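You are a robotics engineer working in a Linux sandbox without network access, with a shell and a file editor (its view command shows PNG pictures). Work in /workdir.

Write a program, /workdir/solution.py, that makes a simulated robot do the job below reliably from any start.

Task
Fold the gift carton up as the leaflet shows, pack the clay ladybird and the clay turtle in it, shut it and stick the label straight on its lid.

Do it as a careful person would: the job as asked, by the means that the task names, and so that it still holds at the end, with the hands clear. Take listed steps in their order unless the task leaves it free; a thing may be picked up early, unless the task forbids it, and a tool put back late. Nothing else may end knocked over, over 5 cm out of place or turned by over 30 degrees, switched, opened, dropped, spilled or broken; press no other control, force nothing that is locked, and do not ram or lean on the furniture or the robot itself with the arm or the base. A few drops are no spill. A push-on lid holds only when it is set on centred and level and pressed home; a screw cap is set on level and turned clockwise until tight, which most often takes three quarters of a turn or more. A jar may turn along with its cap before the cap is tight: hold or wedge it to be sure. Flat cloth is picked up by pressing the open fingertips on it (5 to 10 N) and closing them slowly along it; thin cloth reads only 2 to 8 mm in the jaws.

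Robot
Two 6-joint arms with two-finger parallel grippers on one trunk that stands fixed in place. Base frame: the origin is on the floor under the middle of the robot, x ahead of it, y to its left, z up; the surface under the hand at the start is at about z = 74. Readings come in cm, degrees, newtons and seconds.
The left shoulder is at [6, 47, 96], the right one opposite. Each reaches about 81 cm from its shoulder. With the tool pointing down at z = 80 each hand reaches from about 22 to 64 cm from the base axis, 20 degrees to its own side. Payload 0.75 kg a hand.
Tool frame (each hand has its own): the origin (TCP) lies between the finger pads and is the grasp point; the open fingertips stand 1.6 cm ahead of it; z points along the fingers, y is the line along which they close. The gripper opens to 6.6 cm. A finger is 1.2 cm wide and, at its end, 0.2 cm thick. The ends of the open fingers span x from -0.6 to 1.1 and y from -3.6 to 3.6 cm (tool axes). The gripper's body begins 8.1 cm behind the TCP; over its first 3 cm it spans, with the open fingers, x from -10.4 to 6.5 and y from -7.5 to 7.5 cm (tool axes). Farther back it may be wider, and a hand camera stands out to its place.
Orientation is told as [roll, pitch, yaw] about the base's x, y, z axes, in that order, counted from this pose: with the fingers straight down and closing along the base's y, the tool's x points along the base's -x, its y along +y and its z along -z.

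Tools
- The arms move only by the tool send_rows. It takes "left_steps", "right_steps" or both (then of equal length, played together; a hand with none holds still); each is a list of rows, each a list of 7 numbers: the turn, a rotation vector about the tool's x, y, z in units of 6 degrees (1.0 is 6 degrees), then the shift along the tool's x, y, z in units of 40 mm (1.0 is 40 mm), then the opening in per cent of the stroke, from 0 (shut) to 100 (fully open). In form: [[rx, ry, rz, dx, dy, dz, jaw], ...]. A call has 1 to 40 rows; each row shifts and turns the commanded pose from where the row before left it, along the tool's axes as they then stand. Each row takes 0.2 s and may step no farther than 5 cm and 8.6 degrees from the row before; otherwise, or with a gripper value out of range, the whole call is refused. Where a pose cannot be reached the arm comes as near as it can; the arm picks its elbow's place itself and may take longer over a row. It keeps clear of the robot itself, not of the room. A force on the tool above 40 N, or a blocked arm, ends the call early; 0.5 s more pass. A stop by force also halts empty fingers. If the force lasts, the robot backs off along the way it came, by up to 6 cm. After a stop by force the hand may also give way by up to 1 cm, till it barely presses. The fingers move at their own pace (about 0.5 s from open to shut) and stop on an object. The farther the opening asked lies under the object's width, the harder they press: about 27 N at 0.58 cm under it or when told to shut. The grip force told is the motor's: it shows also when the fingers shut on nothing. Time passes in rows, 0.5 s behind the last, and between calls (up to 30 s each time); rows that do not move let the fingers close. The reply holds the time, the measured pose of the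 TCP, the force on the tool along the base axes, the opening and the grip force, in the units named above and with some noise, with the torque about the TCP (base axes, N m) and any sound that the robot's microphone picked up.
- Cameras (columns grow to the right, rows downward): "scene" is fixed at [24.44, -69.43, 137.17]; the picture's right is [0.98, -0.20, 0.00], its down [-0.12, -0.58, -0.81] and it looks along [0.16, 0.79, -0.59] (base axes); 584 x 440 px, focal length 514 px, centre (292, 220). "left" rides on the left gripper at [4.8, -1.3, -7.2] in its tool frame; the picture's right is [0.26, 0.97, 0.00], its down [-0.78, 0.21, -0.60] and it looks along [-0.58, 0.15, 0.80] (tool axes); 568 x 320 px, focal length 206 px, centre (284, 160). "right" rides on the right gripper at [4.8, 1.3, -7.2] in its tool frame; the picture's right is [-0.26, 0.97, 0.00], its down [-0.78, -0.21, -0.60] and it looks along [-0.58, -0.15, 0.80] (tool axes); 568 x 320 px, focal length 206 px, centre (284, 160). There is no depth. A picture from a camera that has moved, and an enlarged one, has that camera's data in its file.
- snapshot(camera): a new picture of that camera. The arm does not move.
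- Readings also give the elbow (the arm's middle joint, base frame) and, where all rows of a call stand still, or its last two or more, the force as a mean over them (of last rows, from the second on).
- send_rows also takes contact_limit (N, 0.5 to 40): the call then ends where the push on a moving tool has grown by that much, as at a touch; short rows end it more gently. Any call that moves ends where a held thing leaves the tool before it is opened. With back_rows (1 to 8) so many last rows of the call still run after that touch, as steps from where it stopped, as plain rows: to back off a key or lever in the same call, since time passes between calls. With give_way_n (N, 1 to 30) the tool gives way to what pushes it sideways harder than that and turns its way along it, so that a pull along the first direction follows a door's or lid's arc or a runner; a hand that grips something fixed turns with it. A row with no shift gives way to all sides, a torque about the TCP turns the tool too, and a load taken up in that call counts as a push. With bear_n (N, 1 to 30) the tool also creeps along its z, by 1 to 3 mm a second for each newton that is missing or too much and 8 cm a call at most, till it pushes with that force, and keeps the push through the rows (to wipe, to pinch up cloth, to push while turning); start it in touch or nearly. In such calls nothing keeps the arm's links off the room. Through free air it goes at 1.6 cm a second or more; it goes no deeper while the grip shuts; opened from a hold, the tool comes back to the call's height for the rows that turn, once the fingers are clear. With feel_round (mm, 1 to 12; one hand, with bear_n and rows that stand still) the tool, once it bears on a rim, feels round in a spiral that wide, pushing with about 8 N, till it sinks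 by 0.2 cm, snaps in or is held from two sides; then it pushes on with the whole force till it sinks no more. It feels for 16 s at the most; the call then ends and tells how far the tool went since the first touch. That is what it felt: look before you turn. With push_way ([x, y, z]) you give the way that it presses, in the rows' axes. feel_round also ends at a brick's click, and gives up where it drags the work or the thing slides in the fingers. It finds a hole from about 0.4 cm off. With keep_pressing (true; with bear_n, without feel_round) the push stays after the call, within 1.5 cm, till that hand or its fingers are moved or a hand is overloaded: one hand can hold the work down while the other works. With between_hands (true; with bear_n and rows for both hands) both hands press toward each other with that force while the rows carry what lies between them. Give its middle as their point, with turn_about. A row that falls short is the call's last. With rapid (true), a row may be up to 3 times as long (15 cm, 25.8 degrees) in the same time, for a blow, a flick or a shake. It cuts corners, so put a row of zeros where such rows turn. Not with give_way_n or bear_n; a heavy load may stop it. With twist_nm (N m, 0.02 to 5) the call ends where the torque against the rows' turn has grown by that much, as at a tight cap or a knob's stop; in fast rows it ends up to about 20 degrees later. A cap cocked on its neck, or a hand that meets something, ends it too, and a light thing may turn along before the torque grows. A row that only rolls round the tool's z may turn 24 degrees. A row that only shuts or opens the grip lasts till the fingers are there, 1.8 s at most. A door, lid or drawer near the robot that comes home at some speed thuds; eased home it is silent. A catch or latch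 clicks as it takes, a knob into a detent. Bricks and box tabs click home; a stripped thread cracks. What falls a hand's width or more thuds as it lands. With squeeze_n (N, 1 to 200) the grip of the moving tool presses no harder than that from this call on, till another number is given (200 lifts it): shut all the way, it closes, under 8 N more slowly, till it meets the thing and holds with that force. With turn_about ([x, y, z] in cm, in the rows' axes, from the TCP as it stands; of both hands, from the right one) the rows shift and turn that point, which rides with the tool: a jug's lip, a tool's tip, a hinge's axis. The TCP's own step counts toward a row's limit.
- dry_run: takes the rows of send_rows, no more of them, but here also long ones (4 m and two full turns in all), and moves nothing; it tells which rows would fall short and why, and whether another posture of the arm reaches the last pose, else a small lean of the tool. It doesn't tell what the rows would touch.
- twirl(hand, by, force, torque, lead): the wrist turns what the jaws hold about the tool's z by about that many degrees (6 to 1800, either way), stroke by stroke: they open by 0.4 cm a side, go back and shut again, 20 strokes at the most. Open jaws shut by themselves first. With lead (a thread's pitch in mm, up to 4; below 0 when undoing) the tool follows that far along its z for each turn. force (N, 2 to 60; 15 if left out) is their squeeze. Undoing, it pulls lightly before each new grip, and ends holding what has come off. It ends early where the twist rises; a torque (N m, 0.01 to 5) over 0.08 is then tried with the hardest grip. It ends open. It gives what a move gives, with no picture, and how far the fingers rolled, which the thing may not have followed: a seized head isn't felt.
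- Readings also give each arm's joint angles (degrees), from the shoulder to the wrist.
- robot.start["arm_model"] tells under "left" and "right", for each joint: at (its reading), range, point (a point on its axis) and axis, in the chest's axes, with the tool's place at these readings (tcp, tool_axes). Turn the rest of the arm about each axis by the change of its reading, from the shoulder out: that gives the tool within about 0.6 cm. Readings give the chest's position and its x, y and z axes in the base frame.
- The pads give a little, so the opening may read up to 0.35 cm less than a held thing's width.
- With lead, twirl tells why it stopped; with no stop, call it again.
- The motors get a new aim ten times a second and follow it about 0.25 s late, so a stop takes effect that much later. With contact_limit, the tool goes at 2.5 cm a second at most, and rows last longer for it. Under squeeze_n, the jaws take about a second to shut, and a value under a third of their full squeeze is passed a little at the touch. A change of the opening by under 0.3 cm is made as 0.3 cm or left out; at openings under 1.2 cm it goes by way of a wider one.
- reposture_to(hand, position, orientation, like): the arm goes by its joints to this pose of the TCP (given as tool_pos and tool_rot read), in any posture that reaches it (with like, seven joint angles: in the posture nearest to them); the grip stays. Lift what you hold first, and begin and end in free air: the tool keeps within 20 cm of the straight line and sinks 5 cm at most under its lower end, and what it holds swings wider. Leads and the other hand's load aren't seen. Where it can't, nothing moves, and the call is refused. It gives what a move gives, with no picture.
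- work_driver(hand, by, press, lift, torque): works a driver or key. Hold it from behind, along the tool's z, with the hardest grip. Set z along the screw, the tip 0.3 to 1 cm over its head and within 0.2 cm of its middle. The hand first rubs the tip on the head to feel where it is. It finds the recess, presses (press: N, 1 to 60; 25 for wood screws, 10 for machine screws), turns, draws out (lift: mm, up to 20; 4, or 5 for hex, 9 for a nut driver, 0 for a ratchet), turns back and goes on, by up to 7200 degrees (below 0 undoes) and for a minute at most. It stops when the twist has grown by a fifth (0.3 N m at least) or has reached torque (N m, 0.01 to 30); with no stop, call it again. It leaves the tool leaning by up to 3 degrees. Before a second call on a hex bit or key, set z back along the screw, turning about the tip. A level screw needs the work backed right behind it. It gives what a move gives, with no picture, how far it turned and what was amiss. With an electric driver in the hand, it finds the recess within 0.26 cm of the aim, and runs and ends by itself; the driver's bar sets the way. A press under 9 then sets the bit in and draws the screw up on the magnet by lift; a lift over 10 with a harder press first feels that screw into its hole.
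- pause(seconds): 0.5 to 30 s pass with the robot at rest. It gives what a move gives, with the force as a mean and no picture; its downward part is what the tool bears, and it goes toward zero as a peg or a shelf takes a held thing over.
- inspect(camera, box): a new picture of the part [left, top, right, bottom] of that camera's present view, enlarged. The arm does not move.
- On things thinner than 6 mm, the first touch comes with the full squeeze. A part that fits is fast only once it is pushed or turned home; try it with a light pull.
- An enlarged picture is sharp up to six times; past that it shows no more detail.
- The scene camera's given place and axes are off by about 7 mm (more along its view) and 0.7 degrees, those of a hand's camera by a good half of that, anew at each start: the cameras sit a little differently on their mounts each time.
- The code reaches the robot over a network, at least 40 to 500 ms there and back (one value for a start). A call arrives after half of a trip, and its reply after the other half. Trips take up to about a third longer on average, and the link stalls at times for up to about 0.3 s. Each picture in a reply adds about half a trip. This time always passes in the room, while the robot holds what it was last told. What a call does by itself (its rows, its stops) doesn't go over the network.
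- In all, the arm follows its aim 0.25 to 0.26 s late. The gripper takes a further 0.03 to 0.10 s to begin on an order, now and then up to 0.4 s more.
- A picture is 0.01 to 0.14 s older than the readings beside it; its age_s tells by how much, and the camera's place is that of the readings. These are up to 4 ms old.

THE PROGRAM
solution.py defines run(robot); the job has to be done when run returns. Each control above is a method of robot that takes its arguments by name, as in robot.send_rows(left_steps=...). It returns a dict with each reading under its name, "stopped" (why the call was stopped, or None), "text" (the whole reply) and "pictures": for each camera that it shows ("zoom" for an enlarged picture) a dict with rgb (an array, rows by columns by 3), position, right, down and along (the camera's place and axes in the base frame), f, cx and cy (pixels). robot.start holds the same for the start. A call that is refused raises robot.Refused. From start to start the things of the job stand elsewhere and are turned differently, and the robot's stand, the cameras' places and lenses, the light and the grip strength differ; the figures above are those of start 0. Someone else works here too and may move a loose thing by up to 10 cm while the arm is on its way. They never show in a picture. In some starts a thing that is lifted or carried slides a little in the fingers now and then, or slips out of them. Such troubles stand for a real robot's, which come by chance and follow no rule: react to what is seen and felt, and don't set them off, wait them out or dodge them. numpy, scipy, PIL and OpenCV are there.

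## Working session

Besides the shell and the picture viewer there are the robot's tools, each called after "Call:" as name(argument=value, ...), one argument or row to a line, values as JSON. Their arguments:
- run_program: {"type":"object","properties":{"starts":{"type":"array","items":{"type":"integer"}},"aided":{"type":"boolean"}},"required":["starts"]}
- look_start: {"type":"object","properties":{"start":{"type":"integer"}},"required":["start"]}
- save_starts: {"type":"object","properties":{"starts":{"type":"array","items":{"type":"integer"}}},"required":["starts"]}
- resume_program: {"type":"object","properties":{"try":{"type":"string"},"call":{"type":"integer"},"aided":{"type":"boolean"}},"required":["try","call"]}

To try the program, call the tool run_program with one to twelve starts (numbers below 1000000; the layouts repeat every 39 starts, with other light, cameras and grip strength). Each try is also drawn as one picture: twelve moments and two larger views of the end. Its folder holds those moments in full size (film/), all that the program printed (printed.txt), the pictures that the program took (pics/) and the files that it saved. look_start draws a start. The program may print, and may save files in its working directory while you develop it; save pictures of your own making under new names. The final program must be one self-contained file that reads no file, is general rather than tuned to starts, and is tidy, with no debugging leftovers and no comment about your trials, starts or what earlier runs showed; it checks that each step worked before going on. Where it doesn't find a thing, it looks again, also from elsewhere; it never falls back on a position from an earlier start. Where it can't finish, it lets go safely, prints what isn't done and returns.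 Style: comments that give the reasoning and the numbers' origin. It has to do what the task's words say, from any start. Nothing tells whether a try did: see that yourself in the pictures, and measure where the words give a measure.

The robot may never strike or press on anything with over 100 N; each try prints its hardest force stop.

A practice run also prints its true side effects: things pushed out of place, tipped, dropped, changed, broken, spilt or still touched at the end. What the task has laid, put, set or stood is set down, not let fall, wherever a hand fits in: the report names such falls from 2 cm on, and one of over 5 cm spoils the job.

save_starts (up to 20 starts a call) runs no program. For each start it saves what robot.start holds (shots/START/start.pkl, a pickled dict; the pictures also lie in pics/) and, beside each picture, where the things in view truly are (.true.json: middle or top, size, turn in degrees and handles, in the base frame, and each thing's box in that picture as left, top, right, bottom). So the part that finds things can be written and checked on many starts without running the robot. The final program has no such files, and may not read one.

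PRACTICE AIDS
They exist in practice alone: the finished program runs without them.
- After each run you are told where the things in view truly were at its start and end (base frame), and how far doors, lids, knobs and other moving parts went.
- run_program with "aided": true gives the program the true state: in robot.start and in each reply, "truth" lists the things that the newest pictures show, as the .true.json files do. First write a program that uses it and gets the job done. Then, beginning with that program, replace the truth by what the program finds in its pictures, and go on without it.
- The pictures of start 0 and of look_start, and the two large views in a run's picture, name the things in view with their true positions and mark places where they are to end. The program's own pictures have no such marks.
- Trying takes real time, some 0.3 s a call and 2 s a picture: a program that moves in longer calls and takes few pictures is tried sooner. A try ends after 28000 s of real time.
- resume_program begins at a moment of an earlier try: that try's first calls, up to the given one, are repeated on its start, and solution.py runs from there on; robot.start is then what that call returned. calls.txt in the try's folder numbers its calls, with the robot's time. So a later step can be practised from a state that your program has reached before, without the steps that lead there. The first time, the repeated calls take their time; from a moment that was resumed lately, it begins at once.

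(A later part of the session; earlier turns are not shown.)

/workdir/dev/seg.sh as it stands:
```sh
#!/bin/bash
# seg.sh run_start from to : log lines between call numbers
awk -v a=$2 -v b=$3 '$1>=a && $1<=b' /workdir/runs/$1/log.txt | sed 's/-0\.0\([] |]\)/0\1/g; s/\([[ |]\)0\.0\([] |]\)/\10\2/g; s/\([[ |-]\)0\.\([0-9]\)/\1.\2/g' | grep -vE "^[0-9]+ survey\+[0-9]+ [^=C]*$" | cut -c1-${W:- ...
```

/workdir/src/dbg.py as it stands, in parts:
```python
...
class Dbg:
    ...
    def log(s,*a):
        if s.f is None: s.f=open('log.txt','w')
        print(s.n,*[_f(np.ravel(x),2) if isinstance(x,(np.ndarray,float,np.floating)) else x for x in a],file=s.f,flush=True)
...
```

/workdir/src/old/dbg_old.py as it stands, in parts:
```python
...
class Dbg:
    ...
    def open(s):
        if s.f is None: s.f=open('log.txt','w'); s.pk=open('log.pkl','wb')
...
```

Call:
resume_program(
  try="067_start10",
  call=179,
  aided=true,
)

```text
start 10: the program ran to its end; ended at 571 s after 32 calls; force stops 0; side effects: none; picture: runs/070_start10/film.png
truly, at the start (base frame, cm): gift carton middle [28.4, 1.7, 74.7], turned -90.0 degrees; clay ladybird middle [43.5, 30.1, 75.5], turned 177.0 degrees; gift carton inside top [28.8, 1.7, 74.9], turned -90.0 degrees; clay turtle middle [35.8, 29.7, 75.5], turned 96.0 degrees; label middle [39.2, -30.3, 82.1], turned -90.0 degrees; gift carton right back ear middle [36.2, -8.4, 74.7], turned to 0.0 degrees (shut 90.0, open 0.0); gift carton right outer wall middle [28.5, -9.6, 74.7], turned to 0.0 degrees (shut 90.0, open 0.0); gift carton right wall top middle [28.5, -12.9, 74.7], turned to -0.0 degrees (shut 90.0, open 0.0); gift carton right inner wall middle [28.6, -16.1, 74.7], turned to -0.0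 degrees (shut 90.0, open 0.0); gift carton right lid wing middle [44.0, -7.6, 74.7], turned to 0.0 degrees (shut 90.0, open 0.0); gift carton back wall middle [36.3, 1.7, 74.7], turned to -0.0 degrees (shut 90.0, open 0.0); blue craft board middle [35.9, 1.7, 74.3], turned -90.0 degrees; gift carton right front ear middle [20.8, -8.5, 74.7], turned to -0.0 degrees (shut 90.0, open 0.0); gift carton lid middle [44.0, 1.8, 74.7], turned to -0.0 degrees (shut 90.0, open 0.0); gift carton front wall middle [20.6, 1.6, 74.7], turned to 0.0 degrees (shut 90.0, open 0.0); label feeder middle [43.8, -30.2, 78.3], turned -90.0 degrees
truly, at the end (base frame, cm): gift carton middle [36.6, 3.7, 74.7], turned -82.0 degrees; clay ladybird middle [50.8, 31.2, 75.5], turned 177.0 degrees; gift carton inside top [37.0, 3.8, 74.9], turned -82.0 degrees; clay turtle middle [41.0, 39.4, 75.5], turned 96.0 degrees; label middle [39.2, -30.3, 82.1], turned -90.0 degrees; gift carton left lid wing middle [40.2, 13.6, 85.4], turned to 1.3 degrees (shut 90.0, open 0.0); gift carton right lid wing middle [42.7, -4.9, 85.4], turned to 1.3 degrees (shut 90.0, open 0.0); gift carton tuck flap middle [41.6, 4.4, 92.7], turned to -0.1 degrees (shut 90.0, open 0.0); gift carton right wall top middle [37.7, -4.2, 80.7], turned to 88.2 degrees (shut 90.0, open 0.0); gift carton lid middle [41.5, 4.4, 85.4], turned to -1.4 degrees (shut 90.0, open 0.0); gift carton left back ear middle [38.3, 12.1, 77.5], turned to 88.4 degrees (shut 90.0, open 0.0); gift carton right outer wall middle [37.7, -4.5, 77.7], turned to 89.5 degrees (shut 90.0, open 0.0); gift carton right front ear middle [34.8, -4.6, 77.6], turned to 89.4 degrees (shut 90.0, open 0.0); gift carton right inner wall middle [37.6, -3.8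, 77.8], turned to 91.1 degrees (shut 90.0, open 0.0); gift carton left inner wall middle [34.3, 21.4, 74.9], turned to -0.0 degrees (shut 90.0, open 0.0); gift carton left front ear middle [32.8, 10.9, 77.6], turned to 100.2 degrees (shut 90.0, open 0.0)
truly, parts that move: gift carton right back ear turns from 90 (shut) to 0 (open) degrees: 0 at the start, -2 to 172 on the way, 89.5 at the end; gift carton right outer wall turns from 90 (shut) to 0 (open) degrees: 0 at the start, -4.7 to 91.5 on the way, 89.5 at the end; gift carton right wall top turns from 90 (shut) to 0 (open) degrees: -0 at the start, -0 to 90.4 on the way, 88.2 at the end; gift carton right inner wall turns from 90 (shut) to 0 (open) degrees: -0 at the start, -0 to 110.1 on the way, 91.1 at the end; gift carton right lid wing turns from 90 (shut) to 0 (open) degrees: 0 at the start, -0.5 to 2.5 on the way, 1.3 at the end; gift carton back wall turns from 90 (shut) to 0 (open) degrees: -0 at the start, -0 to 136.6 on the way, 91.3 at the end; gift carton right front ear turns from 90 (shut) to 0 (open) degrees: -0 at the start, -1.3 to 172 on the way, 89.4 at the end; gift carton lid turns from 90 (shut) to 0 (open) degrees: -0 at the start, -6.8 to 0.9 on the way, -1.4 at the end
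Done.
```

```bash
cd /workdir; W=150 dev/seg.sh 068_start2 182 245 | grep -E 'hold_by|roll_side|latch_side|press_rim\+6|fit|##|!!' | head -40; echo; W=150 dev/seg.sh 067_start2 60 154 | grep -E 'both_to|overfold|fw=|STEP|fit'; for s in 5 6 7 10 15; do grep -A3 'STEP fold_side right' runs/067_start$s/log.txt | grep -oE 'front [0-9/]+ back [0-9/]+'; done
```

```text
185 >> fit .2s 36.7 .7 7.1 moved .4 .3 3.0 err .17 .71 1.08 mis .009 front 79/78 back 82/92 ro 50/49 ri 59/68
185 ## Upset fold_side+20 the right side's tab did not click home
188 >> fit .2s 36.7 .8 7.1 moved 0 0 .0 err .17 .76 1.08 mis .011 front 79/78 back 82/92 ro 49/49 ri 60/68
189 hold_by_ear+3 l[2.5 8.2 10.3|0 -.1 0|g6.60] bw=80
191 hold_by_ear+5 l[2.4 8.2 8.2|-.1 0 0|g3.01] 
192 hold_by_ear+5 l[2.4 8.3 3.2|0 0 -.1|g3.01] 
193 hold_by_ear+5 l[2.5 8.3 3.2|0 .0 -.1|g0.18]  C[36.6 .2 74.7 7.0 0]
194 hold_by_ear+11 l[2.0 8.3 2.7|-.3 0 -.4|g0.18] bw=88
195 roll_side+22 r[-.6 -10.7 11.6|0 .0 .1|g4.51] bw=90
196 roll_side+23 r[-.4 -6.5 4.8|.3 -.2 -.1|g4.51] rfe=101 riw=73 row=85 rwt=43 C[36.7 .3 74.8 9.0 0]
197 roll_side+25 r[-.5 -6.7 2.1|0 .1 .1|g3.47] rfe=89 riw=94 row=88 rwt=56
198 roll_side+28 r[-.8 -7.6 1.3|-.4 .5 -.3|g0.94] lbe=91 riw=117 row=90 rwt=62 C[36.6 .5 74.9 7.0 1.0]
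199 roll_side+29 r[-.8 -7.6 1.3|-.4 .5 -.3|g0.90] 
200 latch_side+3 r[-.7 -7.7 1.3|-.3 .2 -.2|g0.85] 
201 latch_side+4 r[-.7 -7.7 1.3|-.3 .2 -.2|g0.92] 
202 latch_side+5 r[-.4 -7.7 .7|-.2 .2 .1|g0.92] lbe=89 C[36.6 .5 74.7 8.0 0]
203 latch_side+6 r[-.4 -7.6 .7|-.2 .3 .1|g2.05] riw=112
204 latch_side+7 r[-1.9 -8.2 8.2|.1 0 -.2|g3.98] bw=92 rfe=86 riw=70 row=51 rwt=39
208 press_rim+6 r[-1.4 -7.9 8.8|.2 -.1 -.2|g0.00] row=49
213 >> fit .2s 36.9 1.2 8.8 moved .2 .4 1.7 err .07 .66 .78 mis .011 front 80/78 back 82/80 ro 50/49 ri 60/70
213 ## Upset fold_side+20 the right side's tab did not click home

60 == STEP fold_walls t=107 02:43:17
64 >> fit .1s 33.5 -1.3 .6 moved 0 .0 0 err .28 .70 .59 mis .005 front -2/0 back 0/-0
83 overfold_walls+9 l[2.3 21.6 25.0|0 .1 0|g6.60]  C[33.2 -1.8 74.8 0 .0]
84 overfold_walls+16 r[12.2 -7.7 15.6|-.1 0 -.5|g0.23] bw=28 C[37.6 -1.3 87.8 -13.0 4.0]
85 overfold_walls+19 l[14.9 24.7 32.9|.1 0 -.1|g6.60] 
87 overfold_walls+19 l[-3.1 18.1 14.8|.3 .1 0|g6.60] 
88 overfold_walls+20 l[-1.5 10.4 14.0|-.2 0 -.2|g6.60] 
89 overfold_walls+21 l[-1.5 10.3 13.8|-.1 0 -.4|g0.21] bw=31 fw=3 lfe=4 C[37.6 -1.3 88.2 -13.0 6.0]
90 both_to+6 l[4.5 7.8 13.6|-.6 .1 -.4|g0.21] r[15.1 -7.4 14.7|1.5 -1.6 -.5|g0.23] bw=54 fw=130 lfe=-4 rbe=5 C[39.9 -2.8 86.5 -2.0 17.0]
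93 both_to+6 l[7.1 8.2 18.2|-.3 .5 -.8|g0.18] r[11.4 -6.4 12.0|1.5 -1.3 0|g0.23] bw=136 lfe=2 llw=-4 rbe=1 row=-5 C[41.8 -1.4 85.9 -4.0 46.0]
95 both_to+6 l[-3.5 8.4 4.2|-.1 .6 -.5|g0.18] r[8.8 -5.9 5.1|.9 -.8 .2|g0.30] bw=77 fw=82 lfe=4 rbe=4 row=3 C[35.5 -1.3 75.4 3.0 4.0]
96 let_go+9 l[-7.0 14.3 18.6|-.1 -.1 -.2|g6.60] fw=77 row=1 C[35.7 -.3 74.8 -2.0 1.0]
103 >> fit .1s 36.1 .5 -1.0 moved .6 .3 -1.0 err .38 .78 1.00 mis .011 front 76/77 back 80/78
103 == STEP fold_ears left t=239 02:46:39
103 >> fit .1s 36.1 .4 -1.0 moved 0 0 0 err .38 .75 1.00 mis .010 front 76/77 back 80/78
112 fold_ear+17 l[-4.9 5.7 2.3|.2 .1 0|g0.90] fw=87 lfe=167
113 crease_flat+2 l[-4.9 5.7 2.3|.2 .1 0|g0.53] fw=89 lfe=172
115 fold_ear+20 l[-3.9 7.0 2.4|-.3 -.3 0|g3.15] fw=85 lfe=117
116 fold_ear+21 l[-5.0 11.3 8.6|0 -.1 .1|g4.90] fw=78 lfe=101
126 == STEP fold_ears right t=307 02:48:16
131 >> fit .2s 36.1 .5 -1.0 moved 0 .1 0 err .26 .75 1.00 mis .009 front 78/78 back 82/80
140 fold_ear+17 r[-4.9 -5.5 2.4|.1 .1 0|g0.76] fw=88 rfe=170
143 fold_ear+20 r[-4.0 -7.0 2.3|-.5 .3 -.2|g3.13] fw=84 rfe=117
144 fold_ear+21 r[-5.0 -11.3 8.3|-.1 .2 -.1|g4.92] fw=78 rfe=101
154 == STEP fold_side right t=385 02:50:11
front 81/81 back 80/78
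front 84/83 back 80/79
front 82/82 back 81/79
front 83/83 back 82/79
front 82/82 back 80/77
```

```bash
cd /workdir; for d in runs/06[3567]_start*; do python3 - $d <<'EOF'
import sys,re
d=sys.argv[1]; A={}; out=[]; k=0
for l in open(d+'/log.txt'):
    A.update({k_:int(v) for k_,v in re.findall(r' ([a-z]+)=(-?\d+)\b',l) if k_!='t'})
    if 'both_to+6' in l:
        k+=1
        if k==1:
            lags=re.findall(r'\|([^|]*)\|',l); c=re.search(r'C\[(.*?)\]',l)
            out.append('fw%d bw%d tilt%s L[%s] R[%s]'%(A['fw'],A['bw'],c[1].split()[-1],lags[0],lags[1]))
        if k==2: out.append('bw%d fw%d'%(A['bw'],A['fw']))
    if 'STEP fold_ears left' in l or 'STEP fold_ears right' in l or 'STEP fold_side right' in l: out.append('%d/%d'%(A['fw'],A['bw']))
    if 'latch_side+7 r' in l: out.append('rim%d'%A['rwt']); break
print(d[5:].replace('start',''),*out)
EOF
done
```

```text
063_1 fw138 bw42 tilt5.0 L[0.1 -0.1 0.2] R[-0.1 -0.2 -1.0] bw135 fw77 82/77 82/79 82/79 rim75
063_11 fw137 bw42 tilt5.0 L[0.0 -0.1 0.2] R[-0.1 -0.1 -0.8] bw135 fw78 82/78 82/78 82/79 rim77
063_13 fw138 bw41 tilt4.0 L[-0.2 -0.1 0.0] R[-0.6 -0.1 -1.1] bw133 fw80 83/77 83/77 83/77 rim78
063_17 fw138 bw41 tilt5.0 L[-0.1 -0.0 -0.0] R[-0.2 -0.1 -0.8] bw134 fw77 82/77 83/78 83/78 rim78
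063_20 fw136 bw43 tilt7.0 L[-0.2 -0.2 0.3] R[-0.2 -0.2 -0.5] bw133 fw77 82/77 82/78 82/78 rim76
063_27 fw137 bw43 tilt6.0 L[-0.2 -0.2 0.2] R[-0.3 -0.1 -0.8] bw134 fw77 82/77 82/78 82/78 rim74
063_3 fw136 bw42 tilt5.0 L[-0.1 -0.2 0.3] R[-0.2 -0.1 -0.8] bw135 fw77 83/77 81/79 81/79 rim76
063_30 fw138 bw44 tilt6.0 L[-0.1 -0.2 0.1] R[0.3 -0.4 -0.5] bw136 fw74 81/79 82/79 82/79 rim75
063_31 fw137 bw44 tilt6.0 L[-0.1 -0.3 0.3] R[-0.1 -0.3 -0.8] bw135 fw76 82/77 82/79 82/79 rim75
063_4 fw137 bw42 tilt5.0 L[-0.2 0.0 0.3] R[-0.3 -0.1 -0.7] bw134 fw77 83/77 82/78 82/78 rim74
065_41 fw137 bw44 tilt6.0 L[-0.1 -0.1 0.5] R[0.1 -0.3 -0.5] bw136 fw74 82/78 82/80 82/80 rim76
065_47 fw136 bw43 tilt6.0 L[0.0 -0.2 0.4] R[-0.1 -0.4 -0.8] bw136 fw75 81/76 82/79 82/79 rim74
065_58 fw136 bw44 tilt7.0 L[-0.2 -0.1 0.4] R[-0.3 -0.2 -0.9] bw135 fw77 82/78 81/79 81/79 rim72
065_60 fw136 bw44 tilt8.0 L[-0.1 -0.1 0.3] R[-0.2 -0.1 -1.0] bw135 fw77 82/77 81/79 81/78 rim75
065_62 fw136 bw44 tilt7.0 L[-0.2 -0.4 0.3] R[0.0 -0.3 -0.3] bw136 fw74 82/78 81/79 81/80 rim75
065_63 fw136 bw45 tilt8.0 L[-0.1 -0.2 0.5] R[-0.1 -0.1 -0.6] bw135 fw75 82/76 81/79 81/79 rim72
065_65 fw138 bw44 tilt5.0 L[0.0 -0.1 0.2] R[0.2 -0.5 -0.6] bw134 fw77 82/77 82/78 82/78 rim77
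065_67 fw138 bw42 tilt4.0 L[-0.1 0.0 0.1] R[0.1 -0.3 -0.7] bw135 fw77 82/77 83/79 83/79 rim77
065_71 fw138 bw43 tilt5.0 L[-0.1 -0.1 0.0] R[0.1 -0.4 -0.7] bw136 fw76 83/77 83/79 84/79 rim78
065_72 fw138 bw41 tilt4.0 L[-0.1 -0.0 0.5] R[-0.3 -0.1 -0.8] bw134 fw78 79/77 83/78 83/78 rim74
066_39 fw137 bw43 tilt5.0 L[-0.2 -0.0 0.3] R[-0.1 -0.2 -0.6] bw136 fw76 82/78 82/79 80/79 rim74
066_42 fw138 bw43 tilt5.0 L[-0.3 -0.1 0.3] R[0.1 -0.4 -0.7] bw136 fw74 82/78 83/80 83/80 rim78
066_43 fw136 bw43 tilt6.0 L[-0.1 -0.2 0.4] R[0.0 -0.2 -0.9] bw133 fw77 83/77 82/78 81/78
066_73 fw138 bw42 tilt4.0 L[-0.1 -0.1 0.2] R[-0.2 -0.3 -0.8] bw135 fw77 83/78 83/79 83/79 rim78
066_74 fw138 bw43 tilt6.0 L[-0.2 -0.0 0.2] R[0.1 -0.3 -0.8] bw136 fw76 82/77 82/79 84/79 rim75
066_75 fw136 bw44 tilt7.0 L[0.0 -0.0 0.4] R[-0.2 -0.1 -0.9] bw135 fw78 82/78 82/78 83/78 rim77
066_76 fw138 bw43 tilt5.0 L[0.1 0.0 0.2] R[-0.0 -0.1 -0.7] bw135 fw78 82/78 83/79 83/79 rim76
066_77 fw138 bw42 tilt5.0 L[-0.2 -0.0 0.1] R[-0.0 -0.1 -0.6] bw134 fw76 82/78 83/79 82/79 rim75
067_10 fw138 bw41 tilt4.0 L[-0.2 -0.0 -0.0] R[-0.1 -0.1 -0.6] bw135 fw76 82/78 83/79 83/79
067_15 fw137 bw43 tilt5.0 L[-0.1 -0.2 0.3] R[-0.2 -0.2 -0.8] bw134 fw78 80/78 82/77 82/78 rim73
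067_2 fw130 bw54 tilt17.0 L[-0.6 0.1 -0.4] R[1.5 -1.6 -0.5] bw136 fw130 77/77 78/80 78/80
067_5 fw137 bw43 tilt6.0 L[-0.0 -0.2 0.6] R[-0.3 -0.0 -0.8] bw134 fw78 82/77 82/78 81/78 rim75
067_6 fw138 bw42 tilt5.0 L[-0.2 -0.2 0.2] R[-0.1 -0.3 -0.6] bw136 fw75 82/78 83/80 83/79 rim48
067_7 fw137 bw43 tilt6.0 L[-0.2 -0.3 0.5] R[-0.2 -0.1 -0.7] bw136 fw76 82/78 82/79 82/80 rim76
```

```bash
cd /workdir; W=170 dev/seg.sh 067_start2 76 102; echo; n=$(grep 'overfold_walls+9' runs/067_start7/log.txt | awk '{print $1}'); W=170 dev/seg.sh 067_start7 $((n-5)) $((n+13)); ls runs/067_start2/film runs/067_start2/pics | head -70 | tr '\n' ' '
```

```text
76 get_under_ear+21 r[8.2 -11.7 3.9|-.1 0 -.1|g6.60] l[1.2 1.4 .3|-.3 .4 -.1|g0.00] rbe=21
77 get_under_ear+9 r[6.7 -9.4 3.1|-1.6 1.6 .1|g6.58] l[1.2 1.4 .3|-.3 .4 -.1|g0.00]  Fl=34
78 pry_up_back_wall+21 r[9.8 -5.5 3.1|-.5 .3 0|g6.60] l[1.2 1.4 .3|-.3 .4 -.1|g0.00] bw=12 rbe=33 Fl=33
79 pry_up_back_wall+24 r[9.1 -5.7 3.8|-.5 .1 -.9|g6.60] l[1.2 1.4 .3|-.3 .4 -.1|g0.00] bw=21 rbe=32 Fl=32
80 pry_up_back_wall+24 r[3.7 -6.6 5.8|-.8 .1 -.3|g6.60] l[1.2 1.4 .3|-.3 .4 -.1|g0.00] bw=68 rbe=22 Fl=32
81 pry_up_back_wall+25 r[7.1 -6.4 4.3|-.1 0 -.1|g0.18] bw=60 rbe=8 Fl=32
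82 pry_up_back_wall+28 l[-.3 7.0 9.9|.1 0 -.1|g0.00] 
83 overfold_walls+9 l[2.3 21.6 25.0|0 .1 0|g6.60]  C[33.2 -1.8 74.8 0 .0]
84 overfold_walls+16 r[12.2 -7.7 15.6|-.1 0 -.5|g0.23] bw=28 C[37.6 -1.3 87.8 -13.0 4.0]
85 overfold_walls+19 l[14.9 24.7 32.9|.1 0 -.1|g6.60] 
87 overfold_walls+19 l[-3.1 18.1 14.8|.3 .1 0|g6.60] 
88 overfold_walls+20 l[-1.5 10.4 14.0|-.2 0 -.2|g6.60] 
89 overfold_walls+21 l[-1.5 10.3 13.8|-.1 0 -.4|g0.21] bw=31 fw=3 lfe=4 C[37.6 -1.3 88.2 -13.0 6.0]
90 both_to+6 l[4.5 7.8 13.6|-.6 .1 -.4|g0.21] r[15.1 -7.4 14.7|1.5 -1.6 -.5|g0.23] bw=54 fw=130 lfe=-4 rbe=5 C[39.9 -2.8 86.5 -2.0 17.0]
93 both_to+6 l[7.1 8.2 18.2|-.3 .5 -.8|g0.18] r[11.4 -6.4 12.0|1.5 -1.3 0|g0.23] bw=136 lfe=2 llw=-4 rbe=1 row=-5 C[41.8 -1.4 85.9 -4.0 46.0]
95 both_to+6 l[-3.5 8.4 4.2|-.1 .6 -.5|g0.18] r[8.8 -5.9 5.1|.9 -.8 .2|g0.30] bw=77 fw=82 lfe=4 rbe=4 row=3 C[35.5 -1.3 75.4 3.0 4.0]
96 let_go+9 l[-7.0 14.3 18.6|-.1 -.1 -.2|g6.60] fw=77 row=1 C[35.7 -.3 74.8 -2.0 1.0]
97 let_go+9 r[8.0 -14.5 18.6|0 0 -.3|g6.55] lfe=1 llw=-1

64 pry_up_back_wall+21 r[9.7 -5.6 3.0|-.6 .2 -.1|g6.60] l[1.3 1.3 .4|-.2 .3 0|g0.00] bw=10 rbe=32 Fl=30
65 pry_up_back_wall+24 r[8.9 -5.6 4.0|-.7 .2 -.7|g6.60] l[1.3 1.3 .4|-.2 .3 0|g0.00] bw=27 rbe=35
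66 pry_up_back_wall+24 r[3.6 -6.5 5.8|-.9 .2 -.4|g6.60] l[1.3 1.3 .4|-.2 .3 0|g0.00] bw=71 rbe=21
67 pry_up_back_wall+25 r[7.0 -6.4 4.3|-.2 0 -.2|g0.19] bw=60 rbe=6 C[33.7 -1.8 74.7 -1.0 0]
68 pry_up_back_wall+28 l[-.6 6.9 10.1|0 -.1 .1|g0.00] 
69 overfold_walls+9 l[1.4 21.8 24.9|-.2 0 -.1|g6.56] 
70 overfold_walls+16 r[12.0 -6.9 15.9|-.1 .2 -.2|g0.19] bw=31 C[39.2 .2 88.7 -18.0 5.0]
71 overfold_walls+19 l[14.1 25.0 33.6|0 .0 -.2|g6.56] 
73 overfold_walls+19 l[-3.6 18.4 14.7|.4 .1 -.1|g6.56] 
74 overfold_walls+20 l[-2.1 10.7 14.1|-.3 0 0|g6.56]  C[39.3 .2 88.9 -18.0 4.0]
75 overfold_walls+21 l[-2.0 10.6 14.1|-.2 -.1 -.1|g0.25] bw=26 fw=6 C[39.2 .2 88.4 -18.0 1.0]
76 both_to+6 l[4.4 7.9 14.5|-.2 -.3 .5|g0.25] r[13.2 -5.3 14.4|-.2 -.1 -.7|g0.20] bw=43 fw=137 lbe=-14 lfe=-2 rbe=5 C[39.1 0 86.1 -6.0 6.0]
79 both_to+6 l[6.0 7.8 18.6|-.9 -.4 -.4|g0.24] r[10.1 -4.6 12.5|.5 -.1 .4|g0.21] bw=136 fw=76 llw=-4 lid=-5 rbe=2 row=-5 C[40.9 .1 85.8 -2.0 45.0]
81 both_to+6 l[-4.2 8.0 4.7|-.3 -.1 0|g0.24] r[7.3 -4.4 4.9|-.3 .2 -.1|g0.19] bw=78 fw=82 lid=-1 rbe=6 row=0 C[35.3 .2 74.8 0 .0]
82 let_go+9 l[-7.1 14.3 18.9|-.2 -.1 .1|g6.60]  C[35.5 .4 74.8 0 .0]
runs/067_start2/film: 00_0s.png 01_33s.png 02_62s.png 03_93s.png 04_120s.png 05_152s.png 06_210s.png 07_266s.png 08_329s.png 09_410s.png 10_516s.png 11_614s.png  runs/067_start2/pics: 000_left.json 000_left.png 000_right.json 000_right.png 000_scene.json 000_scene.png 005_left.json 005_left.png 006_right.json 006_right.png 009_left.json 009_left.png 010_right.json 010_right.png 014_left.json 014_left.png 015_right.json 015_right.png 019_left.json 019_left.png 020_right.json 020_right.png 024_left.json 024_left.png 025_right.json 025_right.png 028_left.json 028_left.png 029_right.json 029_right.png 031_left.json 031_left.png 032_right.json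 032_right.png 033_scene.json 033_scene.png 035_left.json 035_left.png 036_scene.json 036_scene.png 038_left.json 038_left.png 040_left.json 040_left.png 043_left.json 043_left.png 045_left.json 045_left.png 058_left.json 058_left.png 061_left.json 061_left.png 076_left.json 076_left.png 077_right.json 
```

```bash
cd /workdir; cat src/see.py
```

```text
# ---------------------------------------------------------------------------------------------
# Pictures
# ---------------------------------------------------------------------------------------------

class Camera:
    """A picture with the place of the camera that took it."""

    def __init__(self, picture):
        self.rgb = np.asarray(picture["rgb"], np.float32)
        self.p = vec(*picture["position"])
        u, _, v = np.linalg.svd(np.stack([picture["right"], picture["down"], picture["along"]], 1))
        self.R = u @ v
        self.f = float(picture["f"])
        self.centre = vec(picture["cx"], picture["cy"]) - 0.5
        self.joints = None
        self.hidden = np.zeros(self.rgb.shape[:2], np.uint8)

    def project(self, points, place=None):
        p, R = place or (self.p, self.R)
        local = (points - p) @ R
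        return self.centre + self.f * local[..., :2] / np.maximum(local[..., 2:], 1e-3)

    def rays(self, pixels):
        pixels = np.asarray(pixels, float)
        return np.concatenate([(pixels - self.centre) / self.f, np.ones(pixels.shape[:-1] + (1,))], -1) @ self.R.T

    def on_level(self, pixels, z):
        rays = self.rays(pixels)
        return self.p + rays * (z - self.p[2]) / rays[..., 2:]

    def colours(self, pixels):
        """Colours at a two-dimensional array of pixels; black outside the picture."""
        pixels = np.clip(pixels, -10, 5000).astype(np.float32)
        return cv2.remap(self.rgb, pixels[..., 0], pixels[..., 1], cv2.INTER_LINEAR)

    def mask(self, solids):
        """The pixels that show any of these convex solids, each given by its corners."""
        mask = np.zeros(self.rgb.shape[:2], np.uint8)
        corners = np.clip(np.round(16 * self.project(np.concatenate(solids))), -1e5, 1e5).astype(np.int32)
        for part in np.split(corners, np.cumsum([len(solid) for solid in solids[:-1]])):
            cv2.fillConvexPoly(mask, cv2.convexHull(part), 1, shift=4)
        return mask


def finger_hulls(pose):
    """The fingers as wedges, a little too large: they grow from 1 by 0.2 cm to 5.5 by 2.2 cm over 6.5 cm."""
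    corners = [(x, y, 0.15) for x in (-0.7, 0.7) for y in (-0.15, 0.4)]
    corners += [(x, y, -6.5) for x in (-3.3, 3.0) for y in (0, 3.2)]
    return [((corners + vec(0, pose.gap / 2, 0)) * vec(1, s, 1)) @ pose.R.T + pose.p for s in (1, -1)]


def is_pink(colours):
    r, g, b = np.moveaxis(colours, -1, 0)
    return (r > 1.17 * g) & (r < 2.1 * g) & (b > 0.88 * g) & (r > 1.05 * b) & (r > 40)


def is_blue(colours):
    r, g, b = np.moveaxis(colours, -1, 0)
    return (b > 1.15 * r) & (g > 1.03 * r) & (b > 35)


# ---------------------------------------------------------------------------------------------
# The flat blank, which is also the target that the arms are calibrated on
# ---------------------------------------------------------------------------------------------

BOARD = 74.6
CARD = 0.3
CARD_COLOUR = vec(1.40, 1, 1.03)  # red and blue against green, in a camera without a cast
HALF_OUTLINE = [
    (-9.65, 0), (-9.96, 0.75), (-10.7, 1.08), (-10.7, 8.1), (-10.5, 8.15), (-10.4, 10.05), (-8.95, 12.48),
    (-5.6, 12.48), (-5.17, 12.05), (-5.0, 12.05), (-5.0, 14.35), (-4.58, 14.4), (-4.25, 20.62), (-1.05, 20.62),
    (-0.8, 20.95), (0.8, 20.95), (1.05, 20.62), (4.25, 20.62), (4.58, 14.4), (5.0, 14.35), (5.0, 12.05),
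    (5.17, 12.05), (5.6, 12.48), (8.95, 12.48), (10.45, 10.05), (10.6, 8.2), (10.85, 8.1), (10.95, 7.3),
    (11.2, 8.2), (11.55, 9.0), (12.05, 9.7), (12.85, 10.55), (14.15, 11.6), (15.0, 12.22), (17.9, 12.22),
    (19.65, 7.35), (20.3, 7.35), (20.4, 6.8), (23.5, 6.8), (24.2, 6.65), (24.93, 6.15), (25.43, 5.4), (25.6, 4.7)]
OUTLINE = np.array(HALF_OUTLINE + [(x, -y) for x, y in HALF_OUTLINE[:0:-1]])


class Frame:
    """The carton's place: origin on the board under the middle of its floor, x towards the lid, y to the left."""

    def __init__(self, x, y, yaw, tilt=0.0, lift=0.0):
        """In a hand, the carton may be lifted, and tilted about its back crease so that its front rises."""
        self.x, self.y, self.yaw, self.tilt, self.lift = x, y, yaw, tilt, lift
        self.R = rot_z(yaw) @ rot_y(tilt)
        self.origin = vec(x, y, BOARD + lift) + (rot_z(yaw) - self.R) @ vec(4.9, 0, CARD / 2)

    @property
    def numbers(self):
        return vec(self.x, self.y, self.yaw, self.tilt, self.lift)

    def point(self, local):
        return np.asarray(local, float) @ self.R.T + self.origin

    def local(self, point):
        return (point - self.origin) @ self.R

    def pose(self, local, R, gap=0.0, push=(0, 0, 0)):
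        return Pose(self.point(local), self.R @ R, gap, self.R @ push)


def outline_marks():
    """Points every 3.5 mm along the straight parts of the blank's upper edge, with their outward normals."""
    points, normals = [], []
    for a, b in zip(OUTLINE, np.roll(OUTLINE, -1, 0)):
        length = np.linalg.norm(b - a)
        if length > 0.75:
            along = (b - a) / length
            for s in np.linspace(0.3, length - 0.3, int(length / 0.35)):
                points.append([*(a + s * along), CARD])
                normals.append([-along[1], along[0], 0])
    return np.array(points), np.array(normals)


MARKS, MARK_NORMALS = outline_marks()


def find_blank(cameras):
    """Matches the blank's shape, pink with blue around it, on a plan view made from the pictures."""
    cell = 0.5
    xs, ys = np.arange(-5, 85, cell), np.arange(-60, 60, cell)
    grid = np.stack([*np.meshgrid(xs, ys), np.full((len(ys), len(xs)), BOARD + CARD)], -1)
    seen = [camera.colours(camera.project(grid)) for camera in cameras]
    plan = np.clip(sum(1.0 * is_pink(colours) - 1.0 * is_blue(colours) for colours in seen), -1, 1)
    best = 0.0, None
    for yaw in range(-20, 21, 2):
        shape = np.zeros((121, 121), np.uint8)
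        cv2.fillPoly(shape, [np.round(OUTLINE @ rot_z(yaw)[:2, :2].T / cell + 60).astype(np.int32)], 1)
        template = 2.0 * shape - cv2.dilate(shape, np.ones((13, 13), np.uint8))
        scores = cv2.matchTemplate(plan.astype(np.float32), template.astype(np.float32), cv2.TM_CCORR)
        row, column = np.unravel_index(scores.argmax(), scores.shape)
        score = scores.max() / np.abs(template).sum()
        if score > best[0]:
            best = score, Frame(xs[column + 60], ys[row + 60], yaw)
    return best[1] if best[0] > 0.25 else None


def blank_edges(camera, place, frame, reach):
    """Seeks the step from pink to blue within so many pixels of each mark: (which marks, where, normals)."""
    points, normals = frame.point(MARKS), MARK_NORMALS @ frame.R.T
    pixels = camera.project(points, place)
    across = (camera.project(points + 0.05 * np.cross(normals, UP), place) - pixels)[:, ::-1] * vec(1, -1)
    across /= np.linalg.norm(across, axis=1, keepdims=True) + 1e-9
    across *= np.sign((across * (camera.project(points + 0.05 * normals, place) - pixels)).sum(1))[:, None]
    steps = np.arange(-reach - 5, reach + 5.1, 0.5)
    colours = camera.colours(pixels[:, None] + steps[None, :, None] * across[:, None])
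    fall = -ndimage.gaussian_filter1d(colours[..., 0] - 0.5 * colours[..., 2], 1.5, axis=1, order=1)
    pink, blue = is_pink(colours), is_blue(colours)
    fits = np.roll(pink, 5, 1) & np.roll(pink, 8, 1) & ~np.roll(pink, -8, 1)
    fits &= np.roll(blue, -6, 1) | np.roll(blue, -10, 1)
    fits[:, :10] = fits[:, -10:] = False
    scores = np.where(fits, fall, 0) * np.exp(-0.5 * (steps / reach) ** 2)
    found = np.flatnonzero(scores.max(1) > 1.5)
    peak = scores.argmax(1)[found]
    before, at, after = (fall[found, peak + k] for k in (-1, 0, 1))
    offset = steps[peak] + 0.5 * np.clip(0.5 * (before - after) / (before - 2 * at + after - 1e-9), -1, 1)
    return found, pixels[found] + offset[:, None] * across[found], across[found]


def edge_misses(camera, place, frame, edges):
    found, pixels, across = edges
    return ((camera.project(frame.point(MARKS[found]), place) - pixels) * across).sum(1)


def locate_camera(camera, frame):
    """The camera's place as the blank's outline shows it, and the edges; None where the outline does not fit."""
    starts = [(camera.p, camera.R)]
    seeming = find_blank([camera])
    if seeming is not None:
        starts.append((frame.point(seeming.local(camera.p)), frame.R @ seeming.R.T @ camera.R))
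    best = 60, None
    for p, R in starts:
        def place(x):
            return p + x[:3], rot_vec(x[3:]) @ R

        x = np.zeros(6)
        for reach in (30, 20, 12, 6, 3, 3):
            edges = blank_edges(camera, place(x), frame, reach)
            stiffness = vec(1, 1, 1, 0.4, 0.4, 0.4) * reach / 10
            x = least_squares(lambda x: np.r_[edge_misses(camera, place(x), frame, edges), x * stiffness], x,
                              loss="cauchy", f_scale=reach / 6, max_nfev=20).x
        close = abs(edge_misses(camera, place(x), frame, edges)) < 0.8
        if close.sum() > best[0] and close.mean() > 0.7:
            best = close.sum(), (place(x), edges)
    return best[1]


# The corners of the open fingertips that stand highest in a hand camera's picture, in the tool frame.
FINGER_CORNERS = np.array([[0.78, -3.38, 1.6], [0.78, 3.38, 1.6]])


def finger_corners(cameras, arm):
    """The fingers are what stays dark in all of a hand's pictures; returns the pixels of their corners."""
    bright = np.percentile([camera.rgb[..., 0] for camera in cameras], 85, axis=0).astype(np.float32)
    corners = []
    for guess, inward in zip(cameras[0].project(FINGER_CORNERS, arm.mount), (1, -1)):
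        left, top = np.round(guess).astype(int) - 40
        patch = cv2.resize(bright[top:top + 80, left:left + 80], None, fx=4, fy=4, interpolation=cv2.INTER_CUBIC)
        dark = patch < 0.5 * (np.percentile(patch, 2) + np.percentile(patch, 70))
        labels, count = ndimage.label(dark)
        rows, columns = np.nonzero(labels == 1 + np.argmax(ndimage.sum(dark, labels, range(1, count + 1))))
        k = np.argmin(rows - 0.4 * inward * columns)
        corners.append(vec(left, top) + (vec(columns[k], rows[k]) - 1.5) / 4)
    return np.array(corners)


# The spread to be expected of Arm.errors, from the robot's description.
ERROR_SPREAD = np.repeat([1.5, 2.5, 0.4, 0.4, 0.2, 0.4], 3)


def fit_arms(hands, frame, views, corners=None):
    """Fits both arms' errors and the blank's place to all (hand, camera, edges) at once; returns the place."""
    def misses(x):
        errors = dict(zip(HANDS, x[3:].reshape(2, 18)))
        # Neighbouring marks share their errors, so each counts for much less than its 0.3 pixel of noise.
        parts = [edge_misses(camera, hands.arms[hand].camera_at(camera.joints, errors[hand]), Frame(*x[:3]), edges)
                 for hand, camera, edges in views]
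        parts = [0.5 * np.sign(part) * np.sqrt(np.log1p(part ** 2) + 0.05 * part ** 2) for part in parts]
        for hand, e in errors.items():
            parts.append(e / ERROR_SPREAD)
            if corners:
                p, R = hands.arms[hand].mount
                camera = next(view[1] for view in views if view[0] == hand)
                miss = camera.project(FINGER_CORNERS, (p + e[6:9], rot_vec(e[9:12]) @ R)) - corners[hand]
                parts.append(2.0 * miss.ravel())
        return np.concatenate(parts)

    x = least_squares(misses, np.r_[frame.x, frame.y, frame.yaw, *(hands.arms[hand].errors for hand in HANDS)],
                      max_nfev=25).x
    for hand, errors in zip(HANDS, x[3:].reshape(2, 18)):
        hands.arms[hand].errors = errors
    return Frame(*x[:3])


# Views of the blank for the left hand (mirrored for the right): fingertips' place, heading against the arm's
# own, lean and roll. They differ in every joint, so that each joint's zero shows.
SURVEY = [((0, 6, 13), 0, 15, 0), ((8, 13, 12), 0, 35, -80), ((7, 3, 11), -25, 30, -130),
          ((2, 17, 10), -50, 30, -20), ((1, 4, 11), 35, 35, 60), ((6, 14, 14), 0, 0, -60)]


def calibrate(hands):
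    """Finds the blank, and from pictures of it how far the arms and cameras are from what they read."""
    hands.pin_commands()
    frame = find_blank([Camera(picture) for picture in hands.robot.start["pictures"].values()])
    if frame is None:
        hands.swing({hand: Pose(vec(30, 14 * SIDE[hand], 102), aim(0, -15), STROKE) for hand in HANDS})
        frame = find_blank([hands.look(name) for name in ("left", "right", "scene")])
    if frame is None:
        raise Failed("the flat carton was not found")
    views, pictures = [], {hand: [] for hand in HANDS}
    for index in range(len(SURVEY)):
        poses = {}
        for hand in HANDS:
            # The right hand takes the views in the opposite order: one hand is out while the other is in.
            (x, y, z), heading, lean, roll = SURVEY[index if hand == "left" else -1 - index]
            p = frame.point((x, y * SIDE[hand], z))
            poses[hand] = Pose(p, aim(hands.arms[hand].heading_to(p) + heading * SIDE[hand], lean, roll * SIDE[hand]),
                               STROKE)
            while not hands.arms[hand].reaches(poses[hand]) and abs(poses[hand].p[1]) < 40:
                poses[hand] = poses[hand].shifted(vec(0, SIDE[hand], 0))
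        hands.swing(poses)
        for hand in HANDS:
            camera = hands.look(hand)
            pictures[hand].append(camera)
            located = locate_camera(camera, frame)
            if located:
                views.append((hand, camera, located[1]))
        if index in (0, 2) and views:
            frame = fit_arms(hands, frame, views)
    if any(sum(view[0] == hand for view in views) < 3 for hand in HANDS):
        raise Failed("the hands' cameras did not see the flat carton well enough")
    frame = fit_arms(hands, frame, views, {hand: finger_corners(pictures[hand], hands.arms[hand]) for hand in HANDS})
    for hand in HANDS:
        card = np.concatenate([camera.colours((pixels - 4 * across)[None])[0]
                               for name, camera, (_, pixels, across) in views if name == hand])
        card = card[card[:, 1] > 10]
        hands.arms[hand].balance = (CARD_COLOUR / np.median(card / card[:, 1:2], axis=0)).astype(np.float32)
    return frame
```

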